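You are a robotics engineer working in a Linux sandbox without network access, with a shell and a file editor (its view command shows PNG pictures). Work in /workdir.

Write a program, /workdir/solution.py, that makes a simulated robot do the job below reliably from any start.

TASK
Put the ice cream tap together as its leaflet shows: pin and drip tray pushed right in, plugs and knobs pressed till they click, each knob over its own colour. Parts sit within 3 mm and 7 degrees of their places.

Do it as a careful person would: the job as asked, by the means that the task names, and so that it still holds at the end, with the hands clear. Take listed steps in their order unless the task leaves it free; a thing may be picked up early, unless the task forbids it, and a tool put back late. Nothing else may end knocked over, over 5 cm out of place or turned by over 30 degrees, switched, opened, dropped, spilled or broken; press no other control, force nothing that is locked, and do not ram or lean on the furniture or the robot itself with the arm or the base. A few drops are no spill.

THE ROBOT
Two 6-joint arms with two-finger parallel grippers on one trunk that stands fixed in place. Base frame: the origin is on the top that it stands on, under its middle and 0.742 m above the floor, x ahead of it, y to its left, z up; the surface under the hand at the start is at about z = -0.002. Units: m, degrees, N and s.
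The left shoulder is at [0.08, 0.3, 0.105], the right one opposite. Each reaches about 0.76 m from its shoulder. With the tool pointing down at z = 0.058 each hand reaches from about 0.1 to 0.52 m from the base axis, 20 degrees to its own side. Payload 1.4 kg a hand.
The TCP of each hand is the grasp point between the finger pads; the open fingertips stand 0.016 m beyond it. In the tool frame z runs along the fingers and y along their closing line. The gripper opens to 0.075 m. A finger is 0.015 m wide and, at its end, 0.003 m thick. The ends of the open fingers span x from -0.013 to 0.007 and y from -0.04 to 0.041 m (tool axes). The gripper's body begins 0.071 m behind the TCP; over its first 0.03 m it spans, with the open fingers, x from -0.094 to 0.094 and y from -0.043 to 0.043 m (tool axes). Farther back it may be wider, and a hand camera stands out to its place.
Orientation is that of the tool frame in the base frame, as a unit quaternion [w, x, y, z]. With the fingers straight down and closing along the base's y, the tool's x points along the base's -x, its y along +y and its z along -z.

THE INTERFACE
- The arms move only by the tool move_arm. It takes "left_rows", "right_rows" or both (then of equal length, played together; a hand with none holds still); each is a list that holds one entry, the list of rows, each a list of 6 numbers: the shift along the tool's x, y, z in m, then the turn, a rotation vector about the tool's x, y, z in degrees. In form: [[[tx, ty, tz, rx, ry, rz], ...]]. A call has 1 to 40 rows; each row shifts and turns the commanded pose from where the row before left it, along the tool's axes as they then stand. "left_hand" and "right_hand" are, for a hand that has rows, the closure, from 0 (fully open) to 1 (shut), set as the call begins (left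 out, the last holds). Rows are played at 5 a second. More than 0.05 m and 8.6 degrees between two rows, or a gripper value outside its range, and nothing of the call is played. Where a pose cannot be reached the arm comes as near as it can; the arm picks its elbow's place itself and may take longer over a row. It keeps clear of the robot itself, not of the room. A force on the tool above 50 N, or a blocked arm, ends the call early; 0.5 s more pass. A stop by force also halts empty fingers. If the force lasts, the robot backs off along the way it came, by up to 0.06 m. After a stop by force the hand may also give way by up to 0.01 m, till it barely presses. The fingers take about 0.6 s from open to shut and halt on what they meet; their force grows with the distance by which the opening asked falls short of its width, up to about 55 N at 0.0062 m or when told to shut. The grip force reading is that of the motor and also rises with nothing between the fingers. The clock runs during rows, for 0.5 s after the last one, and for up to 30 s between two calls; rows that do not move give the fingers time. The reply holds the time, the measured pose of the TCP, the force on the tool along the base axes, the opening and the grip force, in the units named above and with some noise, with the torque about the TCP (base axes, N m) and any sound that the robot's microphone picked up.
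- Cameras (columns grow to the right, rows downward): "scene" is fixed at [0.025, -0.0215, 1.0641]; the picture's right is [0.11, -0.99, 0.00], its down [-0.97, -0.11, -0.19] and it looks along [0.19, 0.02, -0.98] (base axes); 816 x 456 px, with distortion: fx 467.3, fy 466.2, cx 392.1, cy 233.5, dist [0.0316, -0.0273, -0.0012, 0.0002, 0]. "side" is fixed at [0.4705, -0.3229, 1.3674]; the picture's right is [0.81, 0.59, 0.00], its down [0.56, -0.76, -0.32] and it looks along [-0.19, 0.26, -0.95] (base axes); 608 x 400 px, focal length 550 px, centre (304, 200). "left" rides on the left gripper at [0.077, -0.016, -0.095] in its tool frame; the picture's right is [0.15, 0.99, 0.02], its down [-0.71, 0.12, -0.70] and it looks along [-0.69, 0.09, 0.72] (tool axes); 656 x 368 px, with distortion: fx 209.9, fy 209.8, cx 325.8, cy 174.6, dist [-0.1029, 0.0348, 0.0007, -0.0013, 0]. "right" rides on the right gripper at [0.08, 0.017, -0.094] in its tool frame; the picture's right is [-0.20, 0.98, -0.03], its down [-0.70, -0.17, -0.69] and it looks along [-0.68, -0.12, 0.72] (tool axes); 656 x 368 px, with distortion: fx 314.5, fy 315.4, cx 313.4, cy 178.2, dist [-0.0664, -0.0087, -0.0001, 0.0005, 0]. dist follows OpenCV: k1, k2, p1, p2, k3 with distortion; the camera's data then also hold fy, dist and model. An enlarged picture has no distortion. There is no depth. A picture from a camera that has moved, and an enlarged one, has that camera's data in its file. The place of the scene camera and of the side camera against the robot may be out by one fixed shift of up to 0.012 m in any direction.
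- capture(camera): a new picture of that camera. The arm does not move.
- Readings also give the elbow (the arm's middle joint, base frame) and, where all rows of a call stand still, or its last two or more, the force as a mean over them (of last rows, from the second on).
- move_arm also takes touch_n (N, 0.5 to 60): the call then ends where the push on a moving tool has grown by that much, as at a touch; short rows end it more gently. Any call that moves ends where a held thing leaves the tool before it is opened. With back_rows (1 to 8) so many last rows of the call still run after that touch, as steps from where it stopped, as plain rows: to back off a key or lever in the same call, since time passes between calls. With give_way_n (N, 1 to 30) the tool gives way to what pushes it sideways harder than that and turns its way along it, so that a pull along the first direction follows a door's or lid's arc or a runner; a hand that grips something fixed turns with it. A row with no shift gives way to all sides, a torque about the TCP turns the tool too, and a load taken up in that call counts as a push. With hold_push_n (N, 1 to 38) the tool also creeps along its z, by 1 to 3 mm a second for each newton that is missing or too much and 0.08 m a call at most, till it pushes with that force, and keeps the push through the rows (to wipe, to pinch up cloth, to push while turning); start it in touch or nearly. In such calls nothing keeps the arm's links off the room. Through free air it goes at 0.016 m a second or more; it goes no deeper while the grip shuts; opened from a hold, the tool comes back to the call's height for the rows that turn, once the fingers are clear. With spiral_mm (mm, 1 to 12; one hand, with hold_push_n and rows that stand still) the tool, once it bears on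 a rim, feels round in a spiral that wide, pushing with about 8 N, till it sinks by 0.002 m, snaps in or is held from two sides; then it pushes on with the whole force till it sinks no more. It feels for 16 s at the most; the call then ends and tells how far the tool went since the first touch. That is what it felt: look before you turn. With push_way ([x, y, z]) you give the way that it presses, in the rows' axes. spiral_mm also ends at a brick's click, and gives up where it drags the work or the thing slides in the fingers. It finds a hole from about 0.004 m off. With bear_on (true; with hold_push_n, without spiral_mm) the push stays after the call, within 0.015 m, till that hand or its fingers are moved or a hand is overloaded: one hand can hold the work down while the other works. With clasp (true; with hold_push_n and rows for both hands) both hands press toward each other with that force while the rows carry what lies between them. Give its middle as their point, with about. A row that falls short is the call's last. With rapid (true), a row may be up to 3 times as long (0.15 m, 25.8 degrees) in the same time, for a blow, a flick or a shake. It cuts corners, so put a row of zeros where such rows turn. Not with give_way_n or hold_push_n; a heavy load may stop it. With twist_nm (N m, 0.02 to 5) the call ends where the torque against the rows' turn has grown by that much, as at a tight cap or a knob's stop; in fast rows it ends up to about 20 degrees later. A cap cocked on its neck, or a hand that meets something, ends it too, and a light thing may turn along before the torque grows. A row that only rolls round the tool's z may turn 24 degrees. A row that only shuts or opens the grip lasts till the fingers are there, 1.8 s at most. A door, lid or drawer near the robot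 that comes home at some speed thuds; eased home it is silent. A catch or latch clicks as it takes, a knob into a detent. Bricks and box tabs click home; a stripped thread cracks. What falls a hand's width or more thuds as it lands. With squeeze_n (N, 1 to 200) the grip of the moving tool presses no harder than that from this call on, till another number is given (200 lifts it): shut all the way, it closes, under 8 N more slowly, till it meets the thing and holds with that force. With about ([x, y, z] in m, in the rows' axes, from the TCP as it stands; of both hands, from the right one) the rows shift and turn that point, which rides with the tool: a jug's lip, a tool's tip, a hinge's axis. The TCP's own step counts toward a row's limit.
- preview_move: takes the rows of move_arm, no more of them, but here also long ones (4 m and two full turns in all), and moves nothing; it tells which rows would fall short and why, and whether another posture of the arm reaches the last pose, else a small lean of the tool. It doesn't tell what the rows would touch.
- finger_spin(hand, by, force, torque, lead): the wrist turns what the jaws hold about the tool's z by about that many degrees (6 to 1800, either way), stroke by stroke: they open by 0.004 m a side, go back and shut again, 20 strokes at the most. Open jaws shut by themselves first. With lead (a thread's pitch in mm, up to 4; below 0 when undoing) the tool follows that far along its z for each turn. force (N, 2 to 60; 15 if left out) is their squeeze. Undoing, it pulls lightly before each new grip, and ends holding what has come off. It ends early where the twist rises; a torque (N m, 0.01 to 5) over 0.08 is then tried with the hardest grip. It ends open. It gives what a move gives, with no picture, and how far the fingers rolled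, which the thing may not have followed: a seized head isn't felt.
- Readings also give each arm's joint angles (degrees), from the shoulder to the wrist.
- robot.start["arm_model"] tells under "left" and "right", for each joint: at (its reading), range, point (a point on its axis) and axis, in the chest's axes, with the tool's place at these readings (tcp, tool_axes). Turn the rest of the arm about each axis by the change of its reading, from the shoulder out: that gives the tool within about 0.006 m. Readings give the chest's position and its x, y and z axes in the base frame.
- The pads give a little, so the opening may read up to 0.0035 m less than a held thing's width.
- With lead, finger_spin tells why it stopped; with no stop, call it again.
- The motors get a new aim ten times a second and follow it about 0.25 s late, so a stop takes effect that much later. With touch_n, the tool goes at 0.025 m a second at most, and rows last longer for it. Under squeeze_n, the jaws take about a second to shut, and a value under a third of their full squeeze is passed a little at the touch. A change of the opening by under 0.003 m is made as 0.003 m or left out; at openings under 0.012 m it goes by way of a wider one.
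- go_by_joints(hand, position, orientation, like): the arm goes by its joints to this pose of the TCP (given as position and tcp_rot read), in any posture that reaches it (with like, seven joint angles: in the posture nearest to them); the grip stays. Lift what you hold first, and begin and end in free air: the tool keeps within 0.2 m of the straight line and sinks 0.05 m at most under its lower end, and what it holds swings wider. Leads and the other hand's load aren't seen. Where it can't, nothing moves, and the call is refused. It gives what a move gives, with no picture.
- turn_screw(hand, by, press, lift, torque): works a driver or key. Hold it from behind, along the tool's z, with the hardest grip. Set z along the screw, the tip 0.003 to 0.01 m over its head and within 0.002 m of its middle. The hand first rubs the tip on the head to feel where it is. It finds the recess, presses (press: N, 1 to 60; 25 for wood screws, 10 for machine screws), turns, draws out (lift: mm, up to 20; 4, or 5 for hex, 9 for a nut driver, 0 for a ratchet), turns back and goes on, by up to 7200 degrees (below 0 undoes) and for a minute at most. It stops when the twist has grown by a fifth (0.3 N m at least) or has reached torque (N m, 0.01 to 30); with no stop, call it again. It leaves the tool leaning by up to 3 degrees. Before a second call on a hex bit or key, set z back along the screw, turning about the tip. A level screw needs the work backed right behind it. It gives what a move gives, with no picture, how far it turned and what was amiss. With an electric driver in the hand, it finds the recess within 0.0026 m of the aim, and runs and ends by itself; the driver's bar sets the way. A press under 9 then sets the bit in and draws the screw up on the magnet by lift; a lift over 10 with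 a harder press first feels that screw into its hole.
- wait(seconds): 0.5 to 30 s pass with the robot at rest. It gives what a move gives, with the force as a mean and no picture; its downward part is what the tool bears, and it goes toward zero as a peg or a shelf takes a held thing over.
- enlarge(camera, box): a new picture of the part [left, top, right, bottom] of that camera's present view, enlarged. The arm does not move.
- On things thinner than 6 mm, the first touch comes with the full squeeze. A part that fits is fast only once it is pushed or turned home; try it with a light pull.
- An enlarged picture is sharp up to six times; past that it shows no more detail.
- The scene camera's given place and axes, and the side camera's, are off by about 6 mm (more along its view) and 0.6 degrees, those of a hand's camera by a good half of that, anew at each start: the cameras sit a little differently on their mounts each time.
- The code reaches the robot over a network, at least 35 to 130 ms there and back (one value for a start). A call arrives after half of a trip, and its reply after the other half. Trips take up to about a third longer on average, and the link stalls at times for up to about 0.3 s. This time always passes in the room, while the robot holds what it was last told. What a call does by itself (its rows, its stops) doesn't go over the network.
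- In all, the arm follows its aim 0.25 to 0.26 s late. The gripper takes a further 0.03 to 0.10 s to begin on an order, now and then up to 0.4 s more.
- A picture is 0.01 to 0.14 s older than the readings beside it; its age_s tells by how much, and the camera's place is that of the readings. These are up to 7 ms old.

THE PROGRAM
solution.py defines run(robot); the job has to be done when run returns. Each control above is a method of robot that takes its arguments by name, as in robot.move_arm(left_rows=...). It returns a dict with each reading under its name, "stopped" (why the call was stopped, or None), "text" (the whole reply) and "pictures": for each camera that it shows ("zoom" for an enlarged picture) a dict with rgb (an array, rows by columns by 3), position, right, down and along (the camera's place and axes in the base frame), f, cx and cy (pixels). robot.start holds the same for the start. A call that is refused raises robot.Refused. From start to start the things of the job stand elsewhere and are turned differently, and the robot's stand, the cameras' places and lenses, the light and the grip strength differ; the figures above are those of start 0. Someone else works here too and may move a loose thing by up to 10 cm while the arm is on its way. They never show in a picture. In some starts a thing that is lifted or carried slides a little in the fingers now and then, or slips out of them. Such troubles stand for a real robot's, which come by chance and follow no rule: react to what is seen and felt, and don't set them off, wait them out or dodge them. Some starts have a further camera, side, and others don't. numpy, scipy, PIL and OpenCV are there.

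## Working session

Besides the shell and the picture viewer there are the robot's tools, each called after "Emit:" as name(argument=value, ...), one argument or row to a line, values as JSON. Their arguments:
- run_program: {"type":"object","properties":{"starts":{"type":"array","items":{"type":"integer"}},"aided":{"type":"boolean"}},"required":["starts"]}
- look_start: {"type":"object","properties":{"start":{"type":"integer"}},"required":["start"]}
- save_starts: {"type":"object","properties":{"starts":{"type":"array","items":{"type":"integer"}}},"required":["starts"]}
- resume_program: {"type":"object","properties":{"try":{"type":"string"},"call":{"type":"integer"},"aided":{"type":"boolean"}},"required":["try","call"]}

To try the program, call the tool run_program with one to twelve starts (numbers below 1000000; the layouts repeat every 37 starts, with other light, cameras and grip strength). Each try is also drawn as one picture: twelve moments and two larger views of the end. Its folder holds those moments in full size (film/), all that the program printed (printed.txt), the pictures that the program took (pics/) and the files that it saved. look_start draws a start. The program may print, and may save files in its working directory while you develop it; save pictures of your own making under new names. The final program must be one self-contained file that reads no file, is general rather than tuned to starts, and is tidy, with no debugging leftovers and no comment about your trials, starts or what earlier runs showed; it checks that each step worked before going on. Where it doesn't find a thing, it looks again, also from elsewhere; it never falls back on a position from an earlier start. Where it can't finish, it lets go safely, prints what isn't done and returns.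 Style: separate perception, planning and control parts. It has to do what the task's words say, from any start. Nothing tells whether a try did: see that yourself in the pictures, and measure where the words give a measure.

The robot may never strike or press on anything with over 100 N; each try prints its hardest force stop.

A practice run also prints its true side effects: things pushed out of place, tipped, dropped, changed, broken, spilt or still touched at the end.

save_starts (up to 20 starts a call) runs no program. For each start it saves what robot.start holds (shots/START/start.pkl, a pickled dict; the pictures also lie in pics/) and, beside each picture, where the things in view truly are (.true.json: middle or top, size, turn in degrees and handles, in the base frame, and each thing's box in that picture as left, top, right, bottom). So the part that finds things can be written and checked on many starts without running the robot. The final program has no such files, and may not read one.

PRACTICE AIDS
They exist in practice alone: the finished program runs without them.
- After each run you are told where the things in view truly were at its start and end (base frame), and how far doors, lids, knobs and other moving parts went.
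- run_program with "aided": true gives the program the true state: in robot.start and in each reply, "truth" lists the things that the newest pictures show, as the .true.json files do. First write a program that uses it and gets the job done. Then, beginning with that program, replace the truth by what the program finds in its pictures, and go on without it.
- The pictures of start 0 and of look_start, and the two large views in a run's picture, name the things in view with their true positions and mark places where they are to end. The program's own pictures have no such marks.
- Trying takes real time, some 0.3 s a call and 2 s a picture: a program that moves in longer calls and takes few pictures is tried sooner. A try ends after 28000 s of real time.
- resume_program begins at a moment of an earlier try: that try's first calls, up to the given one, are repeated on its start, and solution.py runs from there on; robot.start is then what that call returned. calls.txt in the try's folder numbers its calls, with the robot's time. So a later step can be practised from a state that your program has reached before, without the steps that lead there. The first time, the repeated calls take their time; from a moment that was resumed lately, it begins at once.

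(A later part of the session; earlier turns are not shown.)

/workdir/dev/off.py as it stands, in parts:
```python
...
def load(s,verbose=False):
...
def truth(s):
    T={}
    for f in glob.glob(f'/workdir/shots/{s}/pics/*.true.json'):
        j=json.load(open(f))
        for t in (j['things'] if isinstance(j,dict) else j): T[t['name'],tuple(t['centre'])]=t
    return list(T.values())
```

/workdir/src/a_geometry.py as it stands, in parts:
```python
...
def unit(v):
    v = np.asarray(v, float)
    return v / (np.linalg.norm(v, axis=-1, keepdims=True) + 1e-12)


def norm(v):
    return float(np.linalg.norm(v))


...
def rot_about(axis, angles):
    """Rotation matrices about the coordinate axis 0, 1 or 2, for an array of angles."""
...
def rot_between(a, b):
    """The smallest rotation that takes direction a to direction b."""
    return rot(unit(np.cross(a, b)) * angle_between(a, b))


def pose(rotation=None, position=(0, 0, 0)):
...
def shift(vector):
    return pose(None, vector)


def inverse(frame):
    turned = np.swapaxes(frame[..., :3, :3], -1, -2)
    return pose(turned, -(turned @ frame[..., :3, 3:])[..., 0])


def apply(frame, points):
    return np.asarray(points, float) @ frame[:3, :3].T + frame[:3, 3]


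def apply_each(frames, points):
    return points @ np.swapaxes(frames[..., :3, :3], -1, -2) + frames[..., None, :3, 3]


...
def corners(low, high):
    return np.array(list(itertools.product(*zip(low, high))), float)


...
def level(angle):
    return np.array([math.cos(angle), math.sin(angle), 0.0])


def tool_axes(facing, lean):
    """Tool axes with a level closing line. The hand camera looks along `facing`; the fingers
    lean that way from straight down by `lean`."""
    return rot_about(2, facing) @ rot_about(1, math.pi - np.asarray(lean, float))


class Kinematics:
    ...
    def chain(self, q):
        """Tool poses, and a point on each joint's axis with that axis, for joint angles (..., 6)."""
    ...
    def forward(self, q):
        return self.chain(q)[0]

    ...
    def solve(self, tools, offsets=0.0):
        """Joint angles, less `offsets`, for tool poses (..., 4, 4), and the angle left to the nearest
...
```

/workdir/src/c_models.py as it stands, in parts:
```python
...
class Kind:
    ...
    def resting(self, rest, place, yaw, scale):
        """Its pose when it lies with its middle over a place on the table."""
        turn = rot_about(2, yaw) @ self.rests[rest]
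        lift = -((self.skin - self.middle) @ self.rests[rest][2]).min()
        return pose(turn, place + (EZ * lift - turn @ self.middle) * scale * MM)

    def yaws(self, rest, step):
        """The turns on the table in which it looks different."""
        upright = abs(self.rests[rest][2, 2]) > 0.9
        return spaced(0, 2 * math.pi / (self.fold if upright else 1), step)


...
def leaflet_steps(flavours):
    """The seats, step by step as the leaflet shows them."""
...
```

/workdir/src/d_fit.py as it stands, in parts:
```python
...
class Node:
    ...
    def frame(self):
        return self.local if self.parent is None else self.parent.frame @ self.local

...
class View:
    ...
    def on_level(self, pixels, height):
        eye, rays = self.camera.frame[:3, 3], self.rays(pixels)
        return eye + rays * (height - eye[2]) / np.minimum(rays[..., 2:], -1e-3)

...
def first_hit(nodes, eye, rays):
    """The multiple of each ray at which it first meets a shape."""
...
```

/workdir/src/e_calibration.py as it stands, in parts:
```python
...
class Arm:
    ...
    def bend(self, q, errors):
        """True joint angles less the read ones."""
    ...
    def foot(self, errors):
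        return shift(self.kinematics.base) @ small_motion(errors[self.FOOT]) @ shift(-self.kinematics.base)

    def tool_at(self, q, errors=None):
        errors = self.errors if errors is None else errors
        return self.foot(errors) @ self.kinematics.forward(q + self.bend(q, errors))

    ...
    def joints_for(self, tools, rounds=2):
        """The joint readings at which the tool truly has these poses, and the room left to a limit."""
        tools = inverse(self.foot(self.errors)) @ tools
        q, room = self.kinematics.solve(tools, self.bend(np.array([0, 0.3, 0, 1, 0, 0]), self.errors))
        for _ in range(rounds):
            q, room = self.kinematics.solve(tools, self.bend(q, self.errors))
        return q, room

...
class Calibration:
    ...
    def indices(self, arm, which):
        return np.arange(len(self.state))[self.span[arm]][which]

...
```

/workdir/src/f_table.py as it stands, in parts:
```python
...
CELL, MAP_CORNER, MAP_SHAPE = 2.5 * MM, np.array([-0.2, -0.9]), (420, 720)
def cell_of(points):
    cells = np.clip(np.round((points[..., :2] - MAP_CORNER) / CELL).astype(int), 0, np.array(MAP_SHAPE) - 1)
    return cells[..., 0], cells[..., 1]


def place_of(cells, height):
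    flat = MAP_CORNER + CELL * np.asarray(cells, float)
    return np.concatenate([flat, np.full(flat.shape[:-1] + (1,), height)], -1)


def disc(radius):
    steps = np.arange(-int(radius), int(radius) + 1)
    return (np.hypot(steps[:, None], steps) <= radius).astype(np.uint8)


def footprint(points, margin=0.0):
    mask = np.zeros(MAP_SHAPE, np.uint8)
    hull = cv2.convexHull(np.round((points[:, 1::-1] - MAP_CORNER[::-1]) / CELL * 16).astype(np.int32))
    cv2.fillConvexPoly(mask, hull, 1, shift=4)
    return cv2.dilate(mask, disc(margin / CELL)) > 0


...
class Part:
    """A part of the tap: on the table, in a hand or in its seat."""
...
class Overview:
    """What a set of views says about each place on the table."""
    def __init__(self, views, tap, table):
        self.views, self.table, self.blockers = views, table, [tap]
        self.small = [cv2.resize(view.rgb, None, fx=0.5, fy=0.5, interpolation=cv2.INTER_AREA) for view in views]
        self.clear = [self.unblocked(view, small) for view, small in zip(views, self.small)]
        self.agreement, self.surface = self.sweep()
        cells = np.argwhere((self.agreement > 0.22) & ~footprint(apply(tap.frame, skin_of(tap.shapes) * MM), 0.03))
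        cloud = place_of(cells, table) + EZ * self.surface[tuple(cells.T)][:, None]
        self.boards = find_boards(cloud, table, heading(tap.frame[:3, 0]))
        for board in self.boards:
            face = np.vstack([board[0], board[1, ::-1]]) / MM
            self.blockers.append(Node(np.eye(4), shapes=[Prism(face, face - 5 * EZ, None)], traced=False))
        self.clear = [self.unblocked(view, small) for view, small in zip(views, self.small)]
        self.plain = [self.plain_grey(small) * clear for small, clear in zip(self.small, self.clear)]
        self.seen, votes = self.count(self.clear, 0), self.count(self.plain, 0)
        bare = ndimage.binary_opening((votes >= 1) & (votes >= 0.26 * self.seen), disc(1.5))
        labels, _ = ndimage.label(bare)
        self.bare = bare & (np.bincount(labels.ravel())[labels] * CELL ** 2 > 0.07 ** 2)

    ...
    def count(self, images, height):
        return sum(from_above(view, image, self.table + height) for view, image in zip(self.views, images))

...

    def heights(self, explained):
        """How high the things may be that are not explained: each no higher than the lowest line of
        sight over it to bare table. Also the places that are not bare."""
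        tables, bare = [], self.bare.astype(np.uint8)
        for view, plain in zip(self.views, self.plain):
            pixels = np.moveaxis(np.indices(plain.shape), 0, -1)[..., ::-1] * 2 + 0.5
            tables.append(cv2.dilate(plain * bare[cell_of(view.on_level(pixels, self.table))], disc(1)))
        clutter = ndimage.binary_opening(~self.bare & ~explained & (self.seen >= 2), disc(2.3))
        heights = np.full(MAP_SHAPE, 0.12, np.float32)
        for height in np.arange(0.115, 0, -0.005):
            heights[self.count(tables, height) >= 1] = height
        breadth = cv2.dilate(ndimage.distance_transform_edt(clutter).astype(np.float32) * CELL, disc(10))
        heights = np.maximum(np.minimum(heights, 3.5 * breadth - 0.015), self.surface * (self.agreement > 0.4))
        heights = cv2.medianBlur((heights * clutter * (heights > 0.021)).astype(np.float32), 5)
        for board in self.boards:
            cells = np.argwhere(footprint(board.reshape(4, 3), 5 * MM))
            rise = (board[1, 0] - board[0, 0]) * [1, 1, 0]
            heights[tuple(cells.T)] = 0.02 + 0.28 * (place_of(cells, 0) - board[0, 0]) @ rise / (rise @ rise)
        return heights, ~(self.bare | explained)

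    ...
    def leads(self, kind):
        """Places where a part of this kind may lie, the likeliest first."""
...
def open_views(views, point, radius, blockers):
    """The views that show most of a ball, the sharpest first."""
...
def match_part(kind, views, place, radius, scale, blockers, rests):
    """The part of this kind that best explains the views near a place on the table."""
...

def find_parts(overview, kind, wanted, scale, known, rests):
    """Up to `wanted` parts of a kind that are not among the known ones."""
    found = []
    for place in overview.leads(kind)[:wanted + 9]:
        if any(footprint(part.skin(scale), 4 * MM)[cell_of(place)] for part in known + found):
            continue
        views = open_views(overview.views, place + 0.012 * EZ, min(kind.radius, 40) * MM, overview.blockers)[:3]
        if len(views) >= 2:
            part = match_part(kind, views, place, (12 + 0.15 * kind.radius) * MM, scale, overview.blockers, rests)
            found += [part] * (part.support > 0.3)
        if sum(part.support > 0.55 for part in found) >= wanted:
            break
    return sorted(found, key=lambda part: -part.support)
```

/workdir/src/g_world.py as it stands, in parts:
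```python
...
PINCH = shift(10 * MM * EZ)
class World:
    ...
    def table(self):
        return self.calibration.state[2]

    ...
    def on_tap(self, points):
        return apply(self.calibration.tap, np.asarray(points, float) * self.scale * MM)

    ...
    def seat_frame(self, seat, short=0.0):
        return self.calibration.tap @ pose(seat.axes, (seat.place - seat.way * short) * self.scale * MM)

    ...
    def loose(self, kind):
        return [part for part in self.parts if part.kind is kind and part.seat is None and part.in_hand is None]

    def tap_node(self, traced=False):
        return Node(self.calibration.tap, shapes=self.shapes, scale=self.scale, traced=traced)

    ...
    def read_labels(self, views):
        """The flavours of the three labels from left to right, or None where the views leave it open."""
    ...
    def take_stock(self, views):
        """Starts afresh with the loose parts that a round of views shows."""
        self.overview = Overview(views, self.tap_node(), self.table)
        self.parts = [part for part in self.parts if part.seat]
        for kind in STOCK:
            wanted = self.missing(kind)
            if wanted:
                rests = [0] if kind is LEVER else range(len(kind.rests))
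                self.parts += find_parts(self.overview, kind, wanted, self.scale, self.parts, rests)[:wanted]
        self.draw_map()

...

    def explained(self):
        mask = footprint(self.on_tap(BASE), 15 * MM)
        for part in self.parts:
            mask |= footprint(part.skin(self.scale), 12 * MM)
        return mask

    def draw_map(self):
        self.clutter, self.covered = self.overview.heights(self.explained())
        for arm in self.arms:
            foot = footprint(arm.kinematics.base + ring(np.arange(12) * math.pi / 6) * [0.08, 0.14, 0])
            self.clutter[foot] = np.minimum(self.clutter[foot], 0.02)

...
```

```bash
cd /workdir && cat > src/h_planning.py <<'EOF'
from g_world import *

# ======================================================================================
# Planning: free space and ways through it
# ======================================================================================

# Balls (x, y, z, radius) in the tool's frame that cover a finger, with y from its pad, and the hand.
FINGER_BALLS = MM * np.array(
    [(4, 1.4, 13, 3), (-4, 1.4, 13, 3), (-6.5, 1.7, 11, 3), (4, 2, 7, 3), (-11, 2, 6, 3)]
    + [(x, 2.5, 0, 5.5) for x in (2, -6, -14)] + [(x, 4, -10, 5.5) for x in (2, -10, -22)]
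    + [(x, 7, -22, 9) for x in (0, -15, -30)] + [(x, 10, -34, 9) for x in (0, -20, -43)]
    + [(x, 13, -47, 14) for x in (-4, -30, -56)] + [(x, 14, -64, 21) for x in (-9, -44, -78)])
HAND_BALLS = MM * np.array(
    [(x, y, -80, 21) for x in (-11, -46, -82) for y in (-32, 0, 32)]
    + [(-44, 0, z, 38) for z in (-120, -150, -185)] + [(-85, y, -104, 21) for y in (-14, 14)]
    + [(15, 0, -122, 21), (48, 0, -117, 21)])
CRUISE_HEIGHT, CRUISE_GAP = 0.10, 20 * MM
PARK = np.array([25, -25, 0, 75, 0, 0]) * DEG


def balls_of(arm, q, width, load=None):
    """Centres and radii of the balls that cover fingers, hand, forearm and load, for postures (n, 6)."""
    camera = np.append(apply(arm.bracket, -12 * MM * EZ), 21 * MM)
    finger = FINGER_BALLS + [0, width / 2, 0, 0]
    held = np.zeros((0, 4)) if load is None else np.column_stack([load, np.full(len(load), 3 * MM)])
    hand = np.vstack([finger, finger * [1, -1, 1, 1], HAND_BALLS, camera, held])
    tool, joints, _ = arm.kinematics.chain(q + arm.bend(q, arm.errors))
    links = [joints[:, 4]] + [joints[:, 3] + share * (joints[:, 2] - joints[:, 3]) for share in (0, 0.25, 0.5, 0.75, 1)]
    centres = np.concatenate([apply_each(tool, hand[:, :3]), np.stack(links, 1)], 1)
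    return apply(arm.foot(arm.errors), centres), np.append(hand[:, 3], [55 * MM] * 6)


def load_of(arm, scale):
    return apply(arm.held.in_hand, arm.held.kind.cover * scale * MM) if arm.held else None


def distance_to_line(points, start, end):
    run = end - start
    share = np.clip(((points - start) * run).sum(-1, keepdims=True) / (run * run).sum(-1, keepdims=True), 0, 1)
    return np.linalg.norm(points - start - share * run, axis=-1)


def joint_path(postures, step=1.5 * DEG):
    """Postures in even, small steps along straight legs in joint space."""
    legs = [np.linspace(a, b, int(norm(b - a) / step) + 2)[1:] for a, b in zip(postures, postures[1:])]
    return np.vstack([postures[:1]] + legs)


class Space:
    """Tells how far an arm is from the things on the table, from itself and from the other arm."""

    FAR = 35 * MM

    def __init__(self, world, without=None):
        self.table, self.heights = world.table, world.heights(without)
        if world.overview is None and world.tap_known:
            self.heights = np.maximum(self.heights, self.feared(world))
        cells = np.argwhere(self.heights > 0)
        tops = self.heights[tuple(cells.T)]
        counts = np.maximum((tops - cv2.erode(self.heights, disc(1))[tuple(cells.T)]) / CELL, 1).astype(int)
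        depths = np.arange(counts.sum()) - np.repeat(np.cumsum(counts) - counts, counts)
        skin = np.repeat(place_of(cells, self.table) + EZ * tops[:, None], counts, 0) - EZ * CELL * depths[:, None]
        self.tree, self.balls = cKDTree(skin, balanced_tree=False), None

    @staticmethod
    def feared(world):
        """Heights to keep above while there is no map: a leaflet may lean beside the tap or behind it."""
        x, y, _ = apply(inverse(world.calibration.tap), place_of(np.moveaxis(np.indices(MAP_SHAPE), 0, -1), 0)).T
        return np.clip(2.2 * (x - np.where(np.abs(y) < 0.13, 0.09, -0.04)), 0, 0.28).T * (x.T < 0.26)

    def beside(self, arm, postures, width, load=None):
        """This space with the other arm in it, in all these postures."""
        space, (centres, radii) = copy.copy(self), balls_of(arm, np.array(postures), width, load)
        space.balls = centres.reshape(-1, 3), np.tile(radii, len(centres))
        return space

    def gaps(self, arm, q, width, load=None, floor=0.0):
        """The least gap for each of the postures (n, 6). Fingertips may come close to the table."""
        centres, radii = balls_of(arm, q, width, load)
        heights = centres[..., 2] - self.table
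        gaps = (heights - radii - floor) * np.where((radii < 6 * MM) & (floor == 0), 3, 1)
        gaps[heights < self.heights[cell_of(centres)]] = -0.01
        base, elbows = arm.kinematics.base, arm.kinematics.chain(q)[1][:, 2:3]
        own = np.minimum(distance_to_line(centres, base * [1, 1, 0], base) - 0.05,
                         distance_to_line(centres, base, elbows) - 0.04) - radii
        least = np.minimum(np.minimum(gaps.min(1), own[:, :-6].min(1)), self.FAR)
        for radius in np.unique(radii)[::-1]:
            live = least > 0
            some = centres[live][:, radii == radius]
            near = self.tree.query(some, distance_upper_bound=radius + self.FAR, eps=0.05)[0]
            if self.balls and live.any():
                for size in np.unique(self.balls[1]):
                    near = np.minimum(near, cKDTree(self.balls[0][self.balls[1] == size]).query(some)[0] - size - 0.015)
            least[live] = np.minimum(least[live], near.min(1) - radius)
        return least

    def costs(self, arm, tools, width, load=None):
        """How awkward it is to go through each series of tool poses (poses, ..., 4, 4); inf where impossible."""
        flat = tools.reshape(len(tools), -1, 4, 4)
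        costs = np.full(flat.shape[1], np.inf)
        extremes = np.array([(-0.095, 0, -0.05), (0, 0.05, -0.07), (0, -0.05, -0.07), arm.bracket[:3, 3]])
        live = np.flatnonzero((flat[..., 2, :3] @ extremes.T + flat[..., 2, 3:]).min((0, 2)) > self.table)
        q, room = arm.joints_for(flat[:, live], 1)
        room = np.minimum(room, 80 * DEG - np.abs(q[..., 4])).min(0)
        live, q, room = live[room > 2 * DEG], q[:, room > 2 * DEG], room[room > 2 * DEG]
        if len(live):
            gap = np.full(len(live), np.inf)
            for postures in q:
                gap[gap > 0] = np.minimum(gap[gap > 0], self.gaps(arm, postures[gap > 0], width, load))
            costs[live] = np.where(gap > 0.5 * MM, 5 * np.exp(-gap / 0.004) + np.exp(-gap / 0.012), np.inf)
            costs[live] += 3 * np.exp(-room / (4 * DEG))
        return costs.reshape(tools.shape[1:-2])

    def cruising_gaps(self, arm, q, width, load):
        solved, room = arm.kinematics.solve(arm.kinematics.forward(q))
        sound = (np.abs(solved - q).max(1) < 1e-3) & (room > 0)
        return np.where(sound, self.gaps(arm, q, width, load, CRUISE_HEIGHT - CRUISE_GAP), -1.0)

    def climb(self, arm, q, width, load):
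        """Postures straight up from q till the hand is well clear, leaning no more than it must."""
        tool = arm.tool_at(q)
        leans = Rotation.from_rotvec(np.outer(np.arange(0, 70, 2) * DEG, np.cross(level(q[0]), EZ))).as_matrix()
        steps = tool[:3, 3] + EZ * np.arange(0.015, 0.25, 0.015)[:, None, None]
        postures, room = arm.joints_for(pose(leans @ tool[:3, :3], steps))
        path = np.array([q] + [row[free.argmax()] for row, free in zip(postures, room > 2 * DEG) if free.any()])
        gaps = np.minimum(self.cruising_gaps(arm, path, width, load), CRUISE_GAP + 3 * MM)
        return path[:gaps.argmax() + 1]

    def route(self, arm, start, goal, width, load=None):
        """Postures that lead from start to goal, up, across and down; None where there is no way."""
        up, down = (self.climb(arm, q, width, load) for q in (start, goal))
        ends, chance = np.array([up[-1], down[-1]]), np.random.default_rng(0)
        needed = min(CRUISE_GAP, self.cruising_gaps(arm, ends, width, load).min() - 3 * MM)
        if needed < 2 * MM:
            return None
        vias = ends[0] + chance.random((150, 1)).round(1) * (ends[1] - ends[0])
        vias += chance.normal([0, -12, -14, 0, 0, 0], [14, 12, 14, 18, 18, 30], (150, 6)) * DEG * chance.uniform(0.2, 1.8, (150, 1))
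        vias = vias[np.abs(vias[:, 4]) < 75 * DEG]
        nodes = np.vstack([ends, vias[self.cruising_gaps(arm, vias, width, load) > needed + 8 * MM]])
        lengths = np.linalg.norm((nodes[:, None] - nodes) * [1, 1, 1, 0.6, 0.6, 0.4], axis=2) + 0.3
        passed = set()
        for _ in range(150):
            before, legs = dijkstra(lengths, indices=1, return_predecessors=True)[1], [0]
            while legs[-1] not in (1, -9999):
                legs.append(before[legs[-1]])
            if legs[-1] != 1:
                break
            for a, b in set(zip(legs, legs[1:])) - passed:
                if self.cruising_gaps(arm, joint_path(nodes[[a, b]], 2 * DEG), width, load).min() > needed:
                    passed.add((a, b))
                else:
                    lengths[a, b] = lengths[b, a] = 0
            if passed >= set(zip(legs, legs[1:])):
                return np.vstack([up, nodes[legs[1:-1]], down[::-1]])
        return None


# ======================================================================================
# Planning: looks, grasps and pushes
# ======================================================================================


def plan_looks(space, arm, points, blockers, dislike, distances=(0.2, 0.25, 0.32, 0.42)):
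    """Postures from which the hand's camera sees these points, the best first. `dislike` rates lines of sight."""
    mount = arm.mount()
    gaze = mount[:3, :3] @ unit([0, -0.28, 1])
    facing, dip, distance, roll = np.meshgrid(np.arange(0, 360, 15) * DEG, np.arange(20, 90, 13) * DEG, distances,
                                              np.arange(-180, 180, 22.5) * DEG, indexing='ij')
    axes = tool_axes(facing, math.pi / 2 - dip) @ rot_about(2, roll) @ rot_between(gaze, EZ)
    axes, distance = axes.reshape(-1, roll.shape[-1], 3, 3), distance[..., 0].ravel()
    sights = axes[:, 0] @ gaze
    eyes = points.mean(0) - sights * distance[:, None]
    q, room = arm.joints_for(pose(axes, eyes[:, None] - axes @ mount[:3, 3]), 1)
    costs = np.where((room > 4 * DEG) & (np.abs(q[..., 4]) < 70 * DEG), 0.25 * np.linalg.norm(q - arm.q, axis=-1), np.inf)
    costs += (dislike(sights) + 5 * distance)[:, None]
    rated = []
    for k in np.argsort(costs.min(1))[:np.isfinite(costs.min(1)).sum()]:
        if len(rated) >= 3 and costs[k].min() > sorted(cost for cost, _ in rated)[2]:
            break
        rolls = np.isfinite(costs[k])
        gaps = space.cruising_gaps(arm, q[k, rolls], arm.width, None)
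        if gaps.max() > CRUISE_GAP + 3 * MM:
            hidden = first_hit(blockers, eyes[k], points - eyes[k]) < 0.99
            if space.balls:
                hidden |= (distance_to_line(space.balls[0], eyes[k], points[:, None]) < space.balls[1]).any(1)
            totals = np.where(gaps > CRUISE_GAP + 3 * MM, costs[k, rolls] - 20 * gaps, np.inf)
            rated.append((totals.min() + 5 * hidden.mean(), q[k, rolls][totals.argmin()]))
    return [posture for _, posture in sorted(rated, key=lambda pair: pair[0])[:3]]


def unlike(sights_so_far, dip=45 * DEG):
    """Dislike of lines of sight that are close to earlier ones, or far from this steepness."""
    def dislike(sights):
        alike = np.max([np.zeros(len(sights))] + [(sights @ earlier) ** 2 for earlier in sights_so_far], 0)
        return 3 * alike ** 2 + 2 * (np.arcsin(-sights[:, 2]) - dip) ** 2
    return dislike


def grasps_of(kind, scale):
    """Tool poses in a part's frame: (ways to hold it, turns of the part that look the same, 4, 4)."""
    facings = {TRAY: [-90, 90], LEVER: range(0, 360, 15)}.get(kind, [0])
    leans = {TRAY: range(-30, 41, 10), VALVE: range(-100, 101, 10), LEVER: range(-100, 101, 10),
             PIN: range(-130, 131, 10)}.get(kind, range(-180, 180, 10))
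    ways = np.array([pose(tool_axes(facing * DEG, lean * DEG), grip * scale * MM)
                     for grip in kind.grips for facing in facings for lean in leans])
    return kind.turns @ (ways @ inverse(PINCH))[:, None]


def backed_off(tools, distance):
    """Tool poses raised out of a grasp without moving along the closing line."""
    closing = tools[..., :3, 1]
    return shift(unit(EZ - closing * closing[..., 2:] - 0.3 * tools[..., :3, 2]) * distance) @ tools


def opening(kind, scale, margin=10):
    return (kind.width * scale + 2 * margin) * MM


HOVER = 0.04


def table_costs(space, arm, kind, frames, grasps, scale):
    """The cost of each grasp for a part that lies on the table in these poses."""
    tools = frames[..., None, None, :, :] @ grasps
    slant = np.abs(tools[..., 2, 1])
    costs = np.full(slant.shape, np.inf)
    upright = tools[slant < 0.3]
    costs[slant < 0.3] = space.costs(arm, np.array([upright, backed_off(upright, HOVER)]), opening(kind, scale))
    return costs + 12 * slant ** 2 + 1 + tools[..., 2, 2]


STANDOFF = 15


def seat_costs(world, space, arm, seat, grasps):
    """The cost of taking a part into its seat in each of these grasps."""
    last = world.seat_frame(seat, seat.release) @ grasps
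    stages = [world.seat_frame(seat, seat.entry + STANDOFF) @ grasps, last, backed_off(last, 0.02)]
    if seat.entry - seat.release > 30:
        stages.append(world.seat_frame(seat, (seat.entry + seat.release) / 2) @ grasps)
    costs = space.costs(arm, np.array(stages), opening(seat.kind, world.scale, 5))
    return costs + 0.5 * (1 + last[..., 2, 2]) + 3 * last[..., 2, 1] ** 2


def free_spots(world, part, count=7):
    """Roomy places on the bare table, near the arms."""
    taken = world.covered | (world.heights(part) > 0)
    room = ndimage.distance_transform_edt(~taken) * CELL - min(part.kind.radius, 60) * MM
    places = place_of(np.moveaxis(np.indices(MAP_SHAPE), 0, -1), world.table)
    reaches = np.array([np.linalg.norm((places - arm.kinematics.base)[..., :2], axis=2) for arm in world.arms])
    merit = np.minimum(room, 0.06) - 0.15 * np.maximum(reaches.max(0), 0.38)
    merit[(room < 0.012) | (reaches.min(0) < 0.17) | (reaches.min(0) > 0.46)] = -np.inf
    spots = []
    while len(spots) < count and np.isfinite(merit.max()):
        spots.append(places.reshape(-1, 3)[merit.argmax()])
        merit[np.linalg.norm(places - spots[-1], axis=2) < 0.07] = -np.inf
    return spots, taken


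class Transfer:
    """One pick and where it leads: to a seat, or else to a pose on the table to be grasped afresh."""

    def __init__(self, cost, part, arm, grasp, stopover=None):
        self.cost, self.part, self.arm, self.grasp, self.stopover = cost, part, arm, grasp, stopover


def plan_transfer(world, part, seat, detour):
    """The first move of the best way from the table to a seat. Each stopover costs `detour`."""
    kind, scale, space = part.kind, world.scale, Space(world, part)
    grasps = grasps_of(kind, scale)
    picks = np.array([table_costs(space, arm, kind, part.frame, grasps, scale) for arm in world.arms])
    seats = np.array([seat_costs(world, space, arm, seat, grasps).min(1) for arm in world.arms])
    onward, stops = seats[:, None], [None]
    if (picks.min(2) + seats).min() > picks.min() + seats.min() + detour + 0.5:
        spots, taken = free_spots(world, part)
        rests = range(len(kind.rests) if kind.fold == ROUND and kind is not VALVE else 1)
        options = [(rest, kind.resting(rest, spot, yaw, scale))
                   for spot in spots for rest in rests for yaw in kind.yaws(rest, 30 * DEG)]
        options = [(rest, frame) for rest, frame in options if not taken[cell_of(apply(frame, kind.cover * scale * MM))].any()]
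        if options:
            stops += [frame for _, frame in options]
            there = np.array([table_costs(space, arm, kind, np.array(stops[1:]), grasps, scale).min(2) for arm in world.arms])
            tolls = detour + np.array([1.5 * (kind is PLUG and rest == 1) for rest, _ in options])
            left = tolls + (there + onward).min((0, 2))
            left = np.minimum(left, tolls + (there + (there + left[:, None]).min(1, keepdims=True)).min((0, 2)))
            onward = np.concatenate([onward, there + left[:, None]], 1)
    totals = picks.min(2)[:, None] + onward
    hand, stop, way = np.unravel_index(totals.argmin(), totals.shape)
    return Transfer(totals.min(), part, world.arms[hand], grasps[way, picks[hand, way].argmin()], stops[stop])


FINGERTIPS = MM * corners((-5.9, -2.7, 16), (7, 2.7, 16))[::2]


def plan_push(world, part, point, way, length):
    """The arm, and the pose of its shut fingers at the first touch, for pushing a point along a way."""
    space, best = Space(world, part), (np.inf, None, None)
    tilt, side, roll = (a.ravel() * DEG for a in np.meshgrid(np.arange(0, 66, 5), np.arange(0, 360, 20), np.arange(0, 360, 30)))
    across = np.cross(way, EZ if abs(way[2]) < 0.9 else EX)
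    axes = np.column_stack([across, np.cross(way, across), way]) @ rot_about(2, side) @ rot_about(1, tilt) @ rot_about(2, roll)
    tips = FINGERTIPS @ np.swapaxes(axes, 1, 2)
    foremost = np.exp((tips @ way) / MM)
    touch = (tips * foremost[..., None]).sum(1) / foremost.sum(1, keepdims=True)
    tools = pose(axes, point - touch)
    stages = np.array([shift(way * ahead) @ tools for ahead in (length, -0.015)])
    whole = Space(world)
    for arm in world.arms:
        costs = space.costs(arm, stages, 0.0)
        live = np.flatnonzero(np.isfinite(costs))
        if len(live):
            q = arm.joints_for(tools[live], 1)[0]
            _, joints, hinges = arm.kinematics.chain(q)
            levers = np.cross(hinges[:, 3:], point - joints[:, 3:]) @ way
            totals = costs[live] + (100 if way[2] else 30) * (levers ** 2).sum(1) + 0.1 * np.abs(q[:, 5])
            totals += whole.costs(arm, stages[1:, live], 0.0)
            totals[arm.joints_for(shift(way * (length + 0.03)) @ tools[live], 1)[1] < 0] = np.inf
            best = min(best, (totals.min(), arm, tools[live[totals.argmin()]]), key=lambda option: option[0])
    return best[1:]
EOF
cat > tmp/pl.py <<'EOF'
import sys;sys.path.insert(0,'/workdir/dev')
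from off import *
from h_planning import *
import os
for s in sys.argv[1:]:
    st,arms,cal,views=pickle.load(open(f'tmp/sv{s}.pkl','rb'))
    for v in views: v.rgb=v.rgb.astype(np.float32)
    w=World(st);w.arms=list(arms.values());w.calibration=cal;w.tap_known=True
    t=time.time();print(s,cal.state[:5],w.read_labels(views))
    K={k.name:k for k in STOCK}
    if os.path.exists(f'tmp/parts{s}.pkl'):
        w.overview=Overview(views,w.tap_node(),w.table);w.parts=[Part(K[n],f,r) for n,f,r in pickle.load(open(f'tmp/parts{s}.pkl','rb'))];w.draw_map()
    else:
        w.take_stock(views);pickle.dump([(p.kind.name,p.frame,p.rest) for p in w.parts],open(f'tmp/parts{s}.pkl','wb'))
    for step in leaflet_steps(FLAVOURS):
        mean=np.mean([p.frame[:3,3] for st_ in step for p in w.loose(st_.kind)],0)
        for seat in sorted(step,key=lambda s:-norm(w.on_tap(s.place)-mean)):
            t=time.time();out=''
            if not w.loose(seat.kind): p=Part(seat.kind,None);w.parts.append(p);out='missing'
            else:
              for k in range(4):
                tr=min((plan_transfer(w,p,seat,3+k) for p in w.loose(seat.kind)),key=lambda t:t.cost);p=tr.part
                T=p.frame@tr.grasp;q=tr.arm.joints_for(T)[0]
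                out+=f'{tr.cost:.1f} {tr.arm.hand[0]} at {T[:2,3].round(2)} lean {-math.asin(T[2,0])/DEG:.0f} q56 {(q[4:]/DEG).round()} '
                if tr.stopover is None: out+=f'seat lean {math.atan2(-tr.grasp[2,0],-tr.grasp[2,2])/DEG:.0f}';break
                p.frame=tr.stopover;out+=f'-> z{p.frame[2,2]:.0f} | '
            p.frame=w.seat_frame(seat);p.seat=seat
            print('  ',seat.kind.name[:5],int(seat.place[1]),out,f'{time.time()-t:.1f}s')
EOF
export OMP_NUM_THREADS=1; python3 tmp/pl.py 0 > tmp/o1.txt 2>&1 & python3 tmp/pl.py 19 > tmp/o2.txt 2>&1; wait; cat tmp/o1.txt tmp/o2.txt
```

```text
0 [ 0.3933  0.0155 -0.0033  0.179   0.9884] ['vanilla', 'berry', 'cocoa']
   valve -55 1.0 r at [ 0.33 -0.14] lean 30 q56 [ 23. -46.] seat lean 30 0.9s
   valve 0 1.4 r at [0.17 0.19] lean 40 q56 [ 28. -37.] seat lean 40 0.6s
   valve 55 1.2 l at [0.44 0.16] lean 40 q56 [-37.  60.] seat lean 40 0.2s
   plug -55 1.3 r at [ 0.2  -0.16] lean 30 q56 [ 27. -59.] seat lean 30 2.3s
   plug 55 2.6 l at [0.37 0.18] lean 33 q56 [-27.  46.] seat lean -50 0.1s
   lever -55 0.8 r at [ 0.13 -0.04] lean 20 q56 [ 4. -9.] seat lean 20 5.8s
   lever 0 1.8 l at [0.21 0.24] lean -20 q56 [-3. -9.] seat lean -20 5.5s
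   lever 55 13.9 l at [ 0.51 -0.1 ] lean 60 q56 [-53.  43.] -> z1 | 0.9 r at [ 0.15 -0.12] lean 30 q56 [ 24. -47.] seat lean 30 5.6s
   pin 74 2.3 r at [ 0.23 -0.1 ] lean 18 q56 [ 15. -54.] seat lean -70 0.1s
   cocoa -55 2.2 l at [0.25 0.16] lean 20 q56 [  6. -22.] seat lean -70 0.2s
   berry 0 1.3 l at [0.3  0.23] lean -0 q56 [ -1. -42.] seat lean 90 0.2s
   vanil 55 0.9 l at [0.45 0.3 ] lean 30 q56 [  4. -11.] seat lean 30 0.2s
   drip  0 1.9 r at [0.2 0. ] lean 0 q56 [  0. -34.] seat lean 0 0.2s
19 [ 0.4339 -0.3536 -0.0033  0.1469  1.031 ] ['vanilla', 'berry', 'cocoa']
   valve -55 0.9 r at [ 0.34 -0.22] lean 30 q56 [-26.  62.] seat lean 30 0.7s
   valve 0 1.5 r at [ 0.51 -0.24] lean 20 q56 [1. 1.] seat lean 20 0.5s
   valve 55 1.6 r at [ 0.4 -0.5] lean 40 q56 [ 40. -86.] seat lean 40 0.2s
   plug -55 3.8 r at [ 0.27 -0.09] lean -33 q56 [-32. -92.] seat lean 50 2.0s
   plug 55 10.2 r at [ 0.49 -0.12] lean 37 q56 [-31.  57.] -> z0 | 2.9 l at [ 0.16 -0.15] lean 7 q56 [  7. -88.] seat lean 90 2.0s
   lever -55 0.6 r at [0.26 0.05] lean 20 q56 [  6. -12.] seat lean 20 0.7s
   lever 0 1.8 r at [ 0.24 -0.49] lean -20 q56 [10. 28.] seat lean -20 0.5s
   lever 55 2.3 r at [ 0.38 -0.19] lean 20 q56 [ 15. -45.] seat lean 20 0.3s
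   pin 74 inf l at [ 0.39 -0.57] lean 37 q56 [ -33. -118.] seat lean -130 0.1s
   cocoa -55 5.0 r at [ 0.47 -0.17] lean 20 q56 [ 11. -28.] seat lean -70 1.9s
   berry 0 1.2 r at [ 0.23 -0.15] lean -10 q56 [11. 98.] seat lean 80 0.2s
   vanil 55 1.6 r at [ 0.39 -0.11] lean 0 q56 [ 1. 20.] seat lean 90 0.2s
   drip  0 1.2 r at [ 0.23 -0.3 ] lean 0 q56 [ 1. 76.] seat lean 0 0.1s
```

```bash
cd /workdir && cat > dev/vis.py <<'EOF'
import numpy as np,cv2
def mapimg(H,covered=None,k=2,x=(-0.05,0.72),y=(-0.72,0.55)):
    im=cv2.applyColorMap(np.clip(H/.28*255,0,255).astype(np.uint8),cv2.COLORMAP_TURBO);im[H<.002]=225
    if covered is not None: im[(H<.002)&covered]=170
    im=im[int((x[0]+.2)/.0025):int((x[1]+.2)/.0025),int((y[0]+.9)/.0025):int((y[1]+.9)/.0025)][::-1,::-1]
    return cv2.resize(im,None,fx=k,fy=k,interpolation=cv2.INTER_NEAREST)
EOF
cat > tmp/pl2.py <<'EOF'
import sys;sys.path.insert(0,'/workdir/dev')
from off import *
from vis import *
from h_planning import *
def world(s):
    st,arms,cal,views=pickle.load(open(f'tmp/sv{s}.pkl','rb'))
    for v in views: v.rgb=v.rgb.astype(np.float32)
    w=World(st);w.arms=list(arms.values());w.calibration=cal;w.tap_known=True
    K={k.name:k for k in STOCK}
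    w.overview=Overview(views,w.tap_node(),w.table);w.parts=[Part(K[n],f,r) for n,f,r in pickle.load(open(f'tmp/parts{s}.pkl','rb'))];w.draw_map();return w
if __name__=='__main__':
    out=[]
    for s in sys.argv[1:]:
        w=world(s);out.append(mapimg(w.heights(),w.covered,1.3))
    cv2.imwrite('tmp/m.png',np.hstack(out))
EOF
export OMP_NUM_THREADS=1; rm tmp/m.png; python3 tmp/pl2.py 0 19
```

```text
(no output)
```

View /workdir/tmp/m.png

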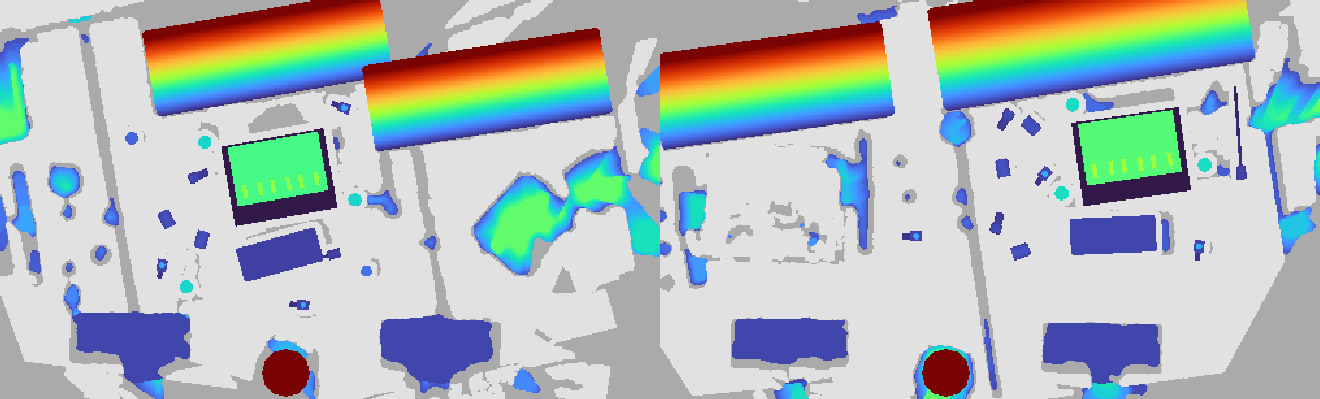

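```bash
cd /workdir && python3 - <<'EOF'
p='src/f_table.py';s=open(p).read()
a=s.index('    def heights(self, explained):');b=s.index('        for board in self.boards:\n            cells')
s=s[:a]+'''    def hull(self, tables):
        """For each place, the height of the lowest line of sight over it to one of these pixels."""
        heights = np.full(MAP_SHAPE, 0.12, np.float32)
        for height in np.arange(0.115, 0, -0.005):
            heights[self.count(tables, height) >= 1] = height
        return heights

    def heights(self, explained):
        """How high the things may be that are not explained: each no higher than the lowest line of
        sight over it to bare table. Shadows and tape hide no more table than they cover, and are left
        out. Also gives the places that are not bare."""
        onto_bare = [self.bare[cell_of(view.on_level(np.moveaxis(np.indices(clear.shape), 0, -1)[..., ::-1] * 2 + 0.5,
                                                     self.table))] * clear for view, clear in zip(self.views, self.clear)]
        heights = self.hull([cv2.dilate(plain * bare, disc(1)) for plain, bare in zip(self.plain, onto_bare)])
        clutter = ndimage.binary_opening(~self.bare & ~explained & (self.seen >= 2), disc(2.3))
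        breadth = cv2.dilate(ndimage.distance_transform_edt(clutter).astype(np.float32) * CELL, disc(10))
        relief = cv2.dilate(cv2.blur((heights - self.hull(onto_bare)) * clutter, (5, 5)), disc(10))
        self.relief = relief  # DEV
        heights = np.minimum(heights, 3.5 * breadth - 0.015) * ((relief > 0.007) | (breadth > 0.028))
        heights = np.maximum(heights, self.surface * (self.agreement > 0.4))
        heights = cv2.medianBlur((heights * clutter * (heights > 0.021)).astype(np.float32), 5)
'''+s[b:]
a=s.index('def find_parts(')
s=s[:a]+'''def find_parts(overview, kind, wanted, scale, taken, rests):
    """Parts of a kind outside the places that are taken, the surest first."""
    found, tried = [], taken.copy()
    for place in overview.leads(kind)[:wanted + 11]:
        views = open_views(overview.views, place + 0.012 * EZ, min(kind.radius, 40) * MM, overview.blockers)[:3]
        if len(views) >= 2 and not tried[cell_of(place)]:
            part = match_part(kind, views, place, (12 + 0.15 * kind.radius) * MM, scale, overview.blockers, rests)
            if part.support > 0.3 and tried[cell_of(apply(part.frame, kind.cover * scale * MM))].mean() < 0.2:
                found.append(part)
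                tried |= footprint(part.skin(scale), 4 * MM)
        if sum(part.support > 0.55 for part in found) >= wanted:
            break
    return sorted(found, key=lambda part: -part.support)
'''
open(p,'w').write(s)
p='src/g_world.py';s=open(p).read()
s=s.replace("find_parts(self.overview, kind, wanted, self.scale, self.parts, rests)[:wanted]","find_parts(self.overview, kind, wanted, self.scale, self.explained(3 * MM), rests)[:wanted]")
s=s.replace('''    def explained(self):
        mask = footprint(self.on_tap(BASE), 15 * MM)
        for part in self.parts:
            mask |= footprint(part.skin(self.scale), 12 * MM)''','''    def explained(self, margin):
        mask = footprint(self.on_tap(BASE), margin)
        for part in self.parts:
            mask |= footprint(part.skin(self.scale), margin)''')
s=s.replace("self.overview.heights(self.explained())","self.overview.heights(self.explained(13 * MM))")
open(p,'w').write(s)
EOF
cat > tmp/mk.py <<'EOF'
import sys;sys.path.insert(0,'/workdir/dev')
from off import *
from h_planning import *
for s in sys.argv[1:]:
    st,arms,cal,views=pickle.load(open(f'tmp/sv{s}.pkl','rb'));T=truth(s)
    for v in views: v.rgb=v.rgb.astype(np.float32)
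    w=World(st);w.arms=list(arms.values());w.calibration=cal;w.tap_known=True
    t=time.time();L=w.read_labels(views);w.take_stock(views);pickle.dump([(p.kind.name,p.frame,p.rest) for p in w.parts],open(f'tmp/parts{s}.pkl','wb'))
    o=[]
    for p in w.parts:
        kind=p.kind;c=apply(p.frame,(kind.skin.min(0)+kind.skin.max(0))/2*MM*cal.scale);e=min((c-t['centre'] for t in T if kind.name.split()[-1] in t['name']),key=norm)
        if norm(e)>.012: o.append(f'{kind.name} {p.support:.2f} {norm(e)*1e3:.0f}')
    print(s,L,len(w.parts),o,round(time.time()-t))
EOF
export OMP_NUM_THREADS=1; python3 tmp/mk.py 0 1 2 3 5 7 > tmp/o1.txt 2>&1 & python3 tmp/mk.py 8 9 14 16 17 19 > tmp/o2.txt 2>&1; wait; cat tmp/o1.txt tmp/o2.txt
sed -i 's/w.covered,1.3))/w.covered,.85))/; s/np.hstack(out))/np.vstack([np.hstack(out[i:i+3]) for i in range(0,len(out),3)]))/' tmp/pl2.py; rm tmp/m.png; python3 tmp/pl2.py 0 19 1 2 3 5 7 8 9
```

```text
0 ['vanilla', 'berry', 'cocoa'] 13 [] 29
1 ['vanilla', 'berry', 'cocoa'] 5 ['drip tray 0.55 321', 'vanilla knob 0.31 935', 'cocoa knob 0.31 17'] 33
2 ['vanilla', 'berry', 'cocoa'] 12 [] 21
3 ['vanilla', 'berry', 'cocoa'] 13 ['lever 0.31 297'] 18
5 ['vanilla', 'berry', 'cocoa'] 13 ['drip tray 0.57 14', 'valve 0.65 15', 'valve 0.60 15', 'cocoa knob 0.80 13', 'pin 0.55 18'] 25
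7 ['vanilla', 'berry', 'cocoa'] 9 ['drip tray 0.41 248', 'valve 0.31 519', 'cocoa knob 0.33 22', 'lever 0.30 19', 'lever 0.30 130'] 37
8 ['vanilla', 'berry', 'cocoa'] 9 ['drip tray 0.36 29', 'valve 0.76 14', 'valve 0.51 14', 'valve 0.41 17', 'plug 0.81 15', 'plug 0.80 17', 'berry knob 0.68 15', 'cocoa knob 0.80 14', 'lever 0.53 15'] 29
9 ['vanilla', 'berry', 'cocoa'] 13 ['valve 0.79 14', 'valve 0.73 20', 'plug 0.68 15', 'plug 0.66 14', 'vanilla knob 0.48 13', 'cocoa knob 0.75 16', 'pin 0.61 12', 'lever 0.51 17'] 19
14 ['vanilla', 'berry', 'cocoa'] 13 ['drip tray 0.74 13', 'valve 0.78 14', 'valve 0.77 12', 'berry knob 0.74 13'] 19
16 ['vanilla', 'berry', 'cocoa'] 12 [] 17
17 ['vanilla', 'berry', 'cocoa'] 13 ['plug 0.41 726'] 29
19 ['vanilla', 'berry', 'cocoa'] 13 ['drip tray 0.46 19', 'valve 0.77 16', 'valve 0.55 12', 'pin 0.54 19', 'lever 0.49 18', 'lever 0.37 208'] 39
```

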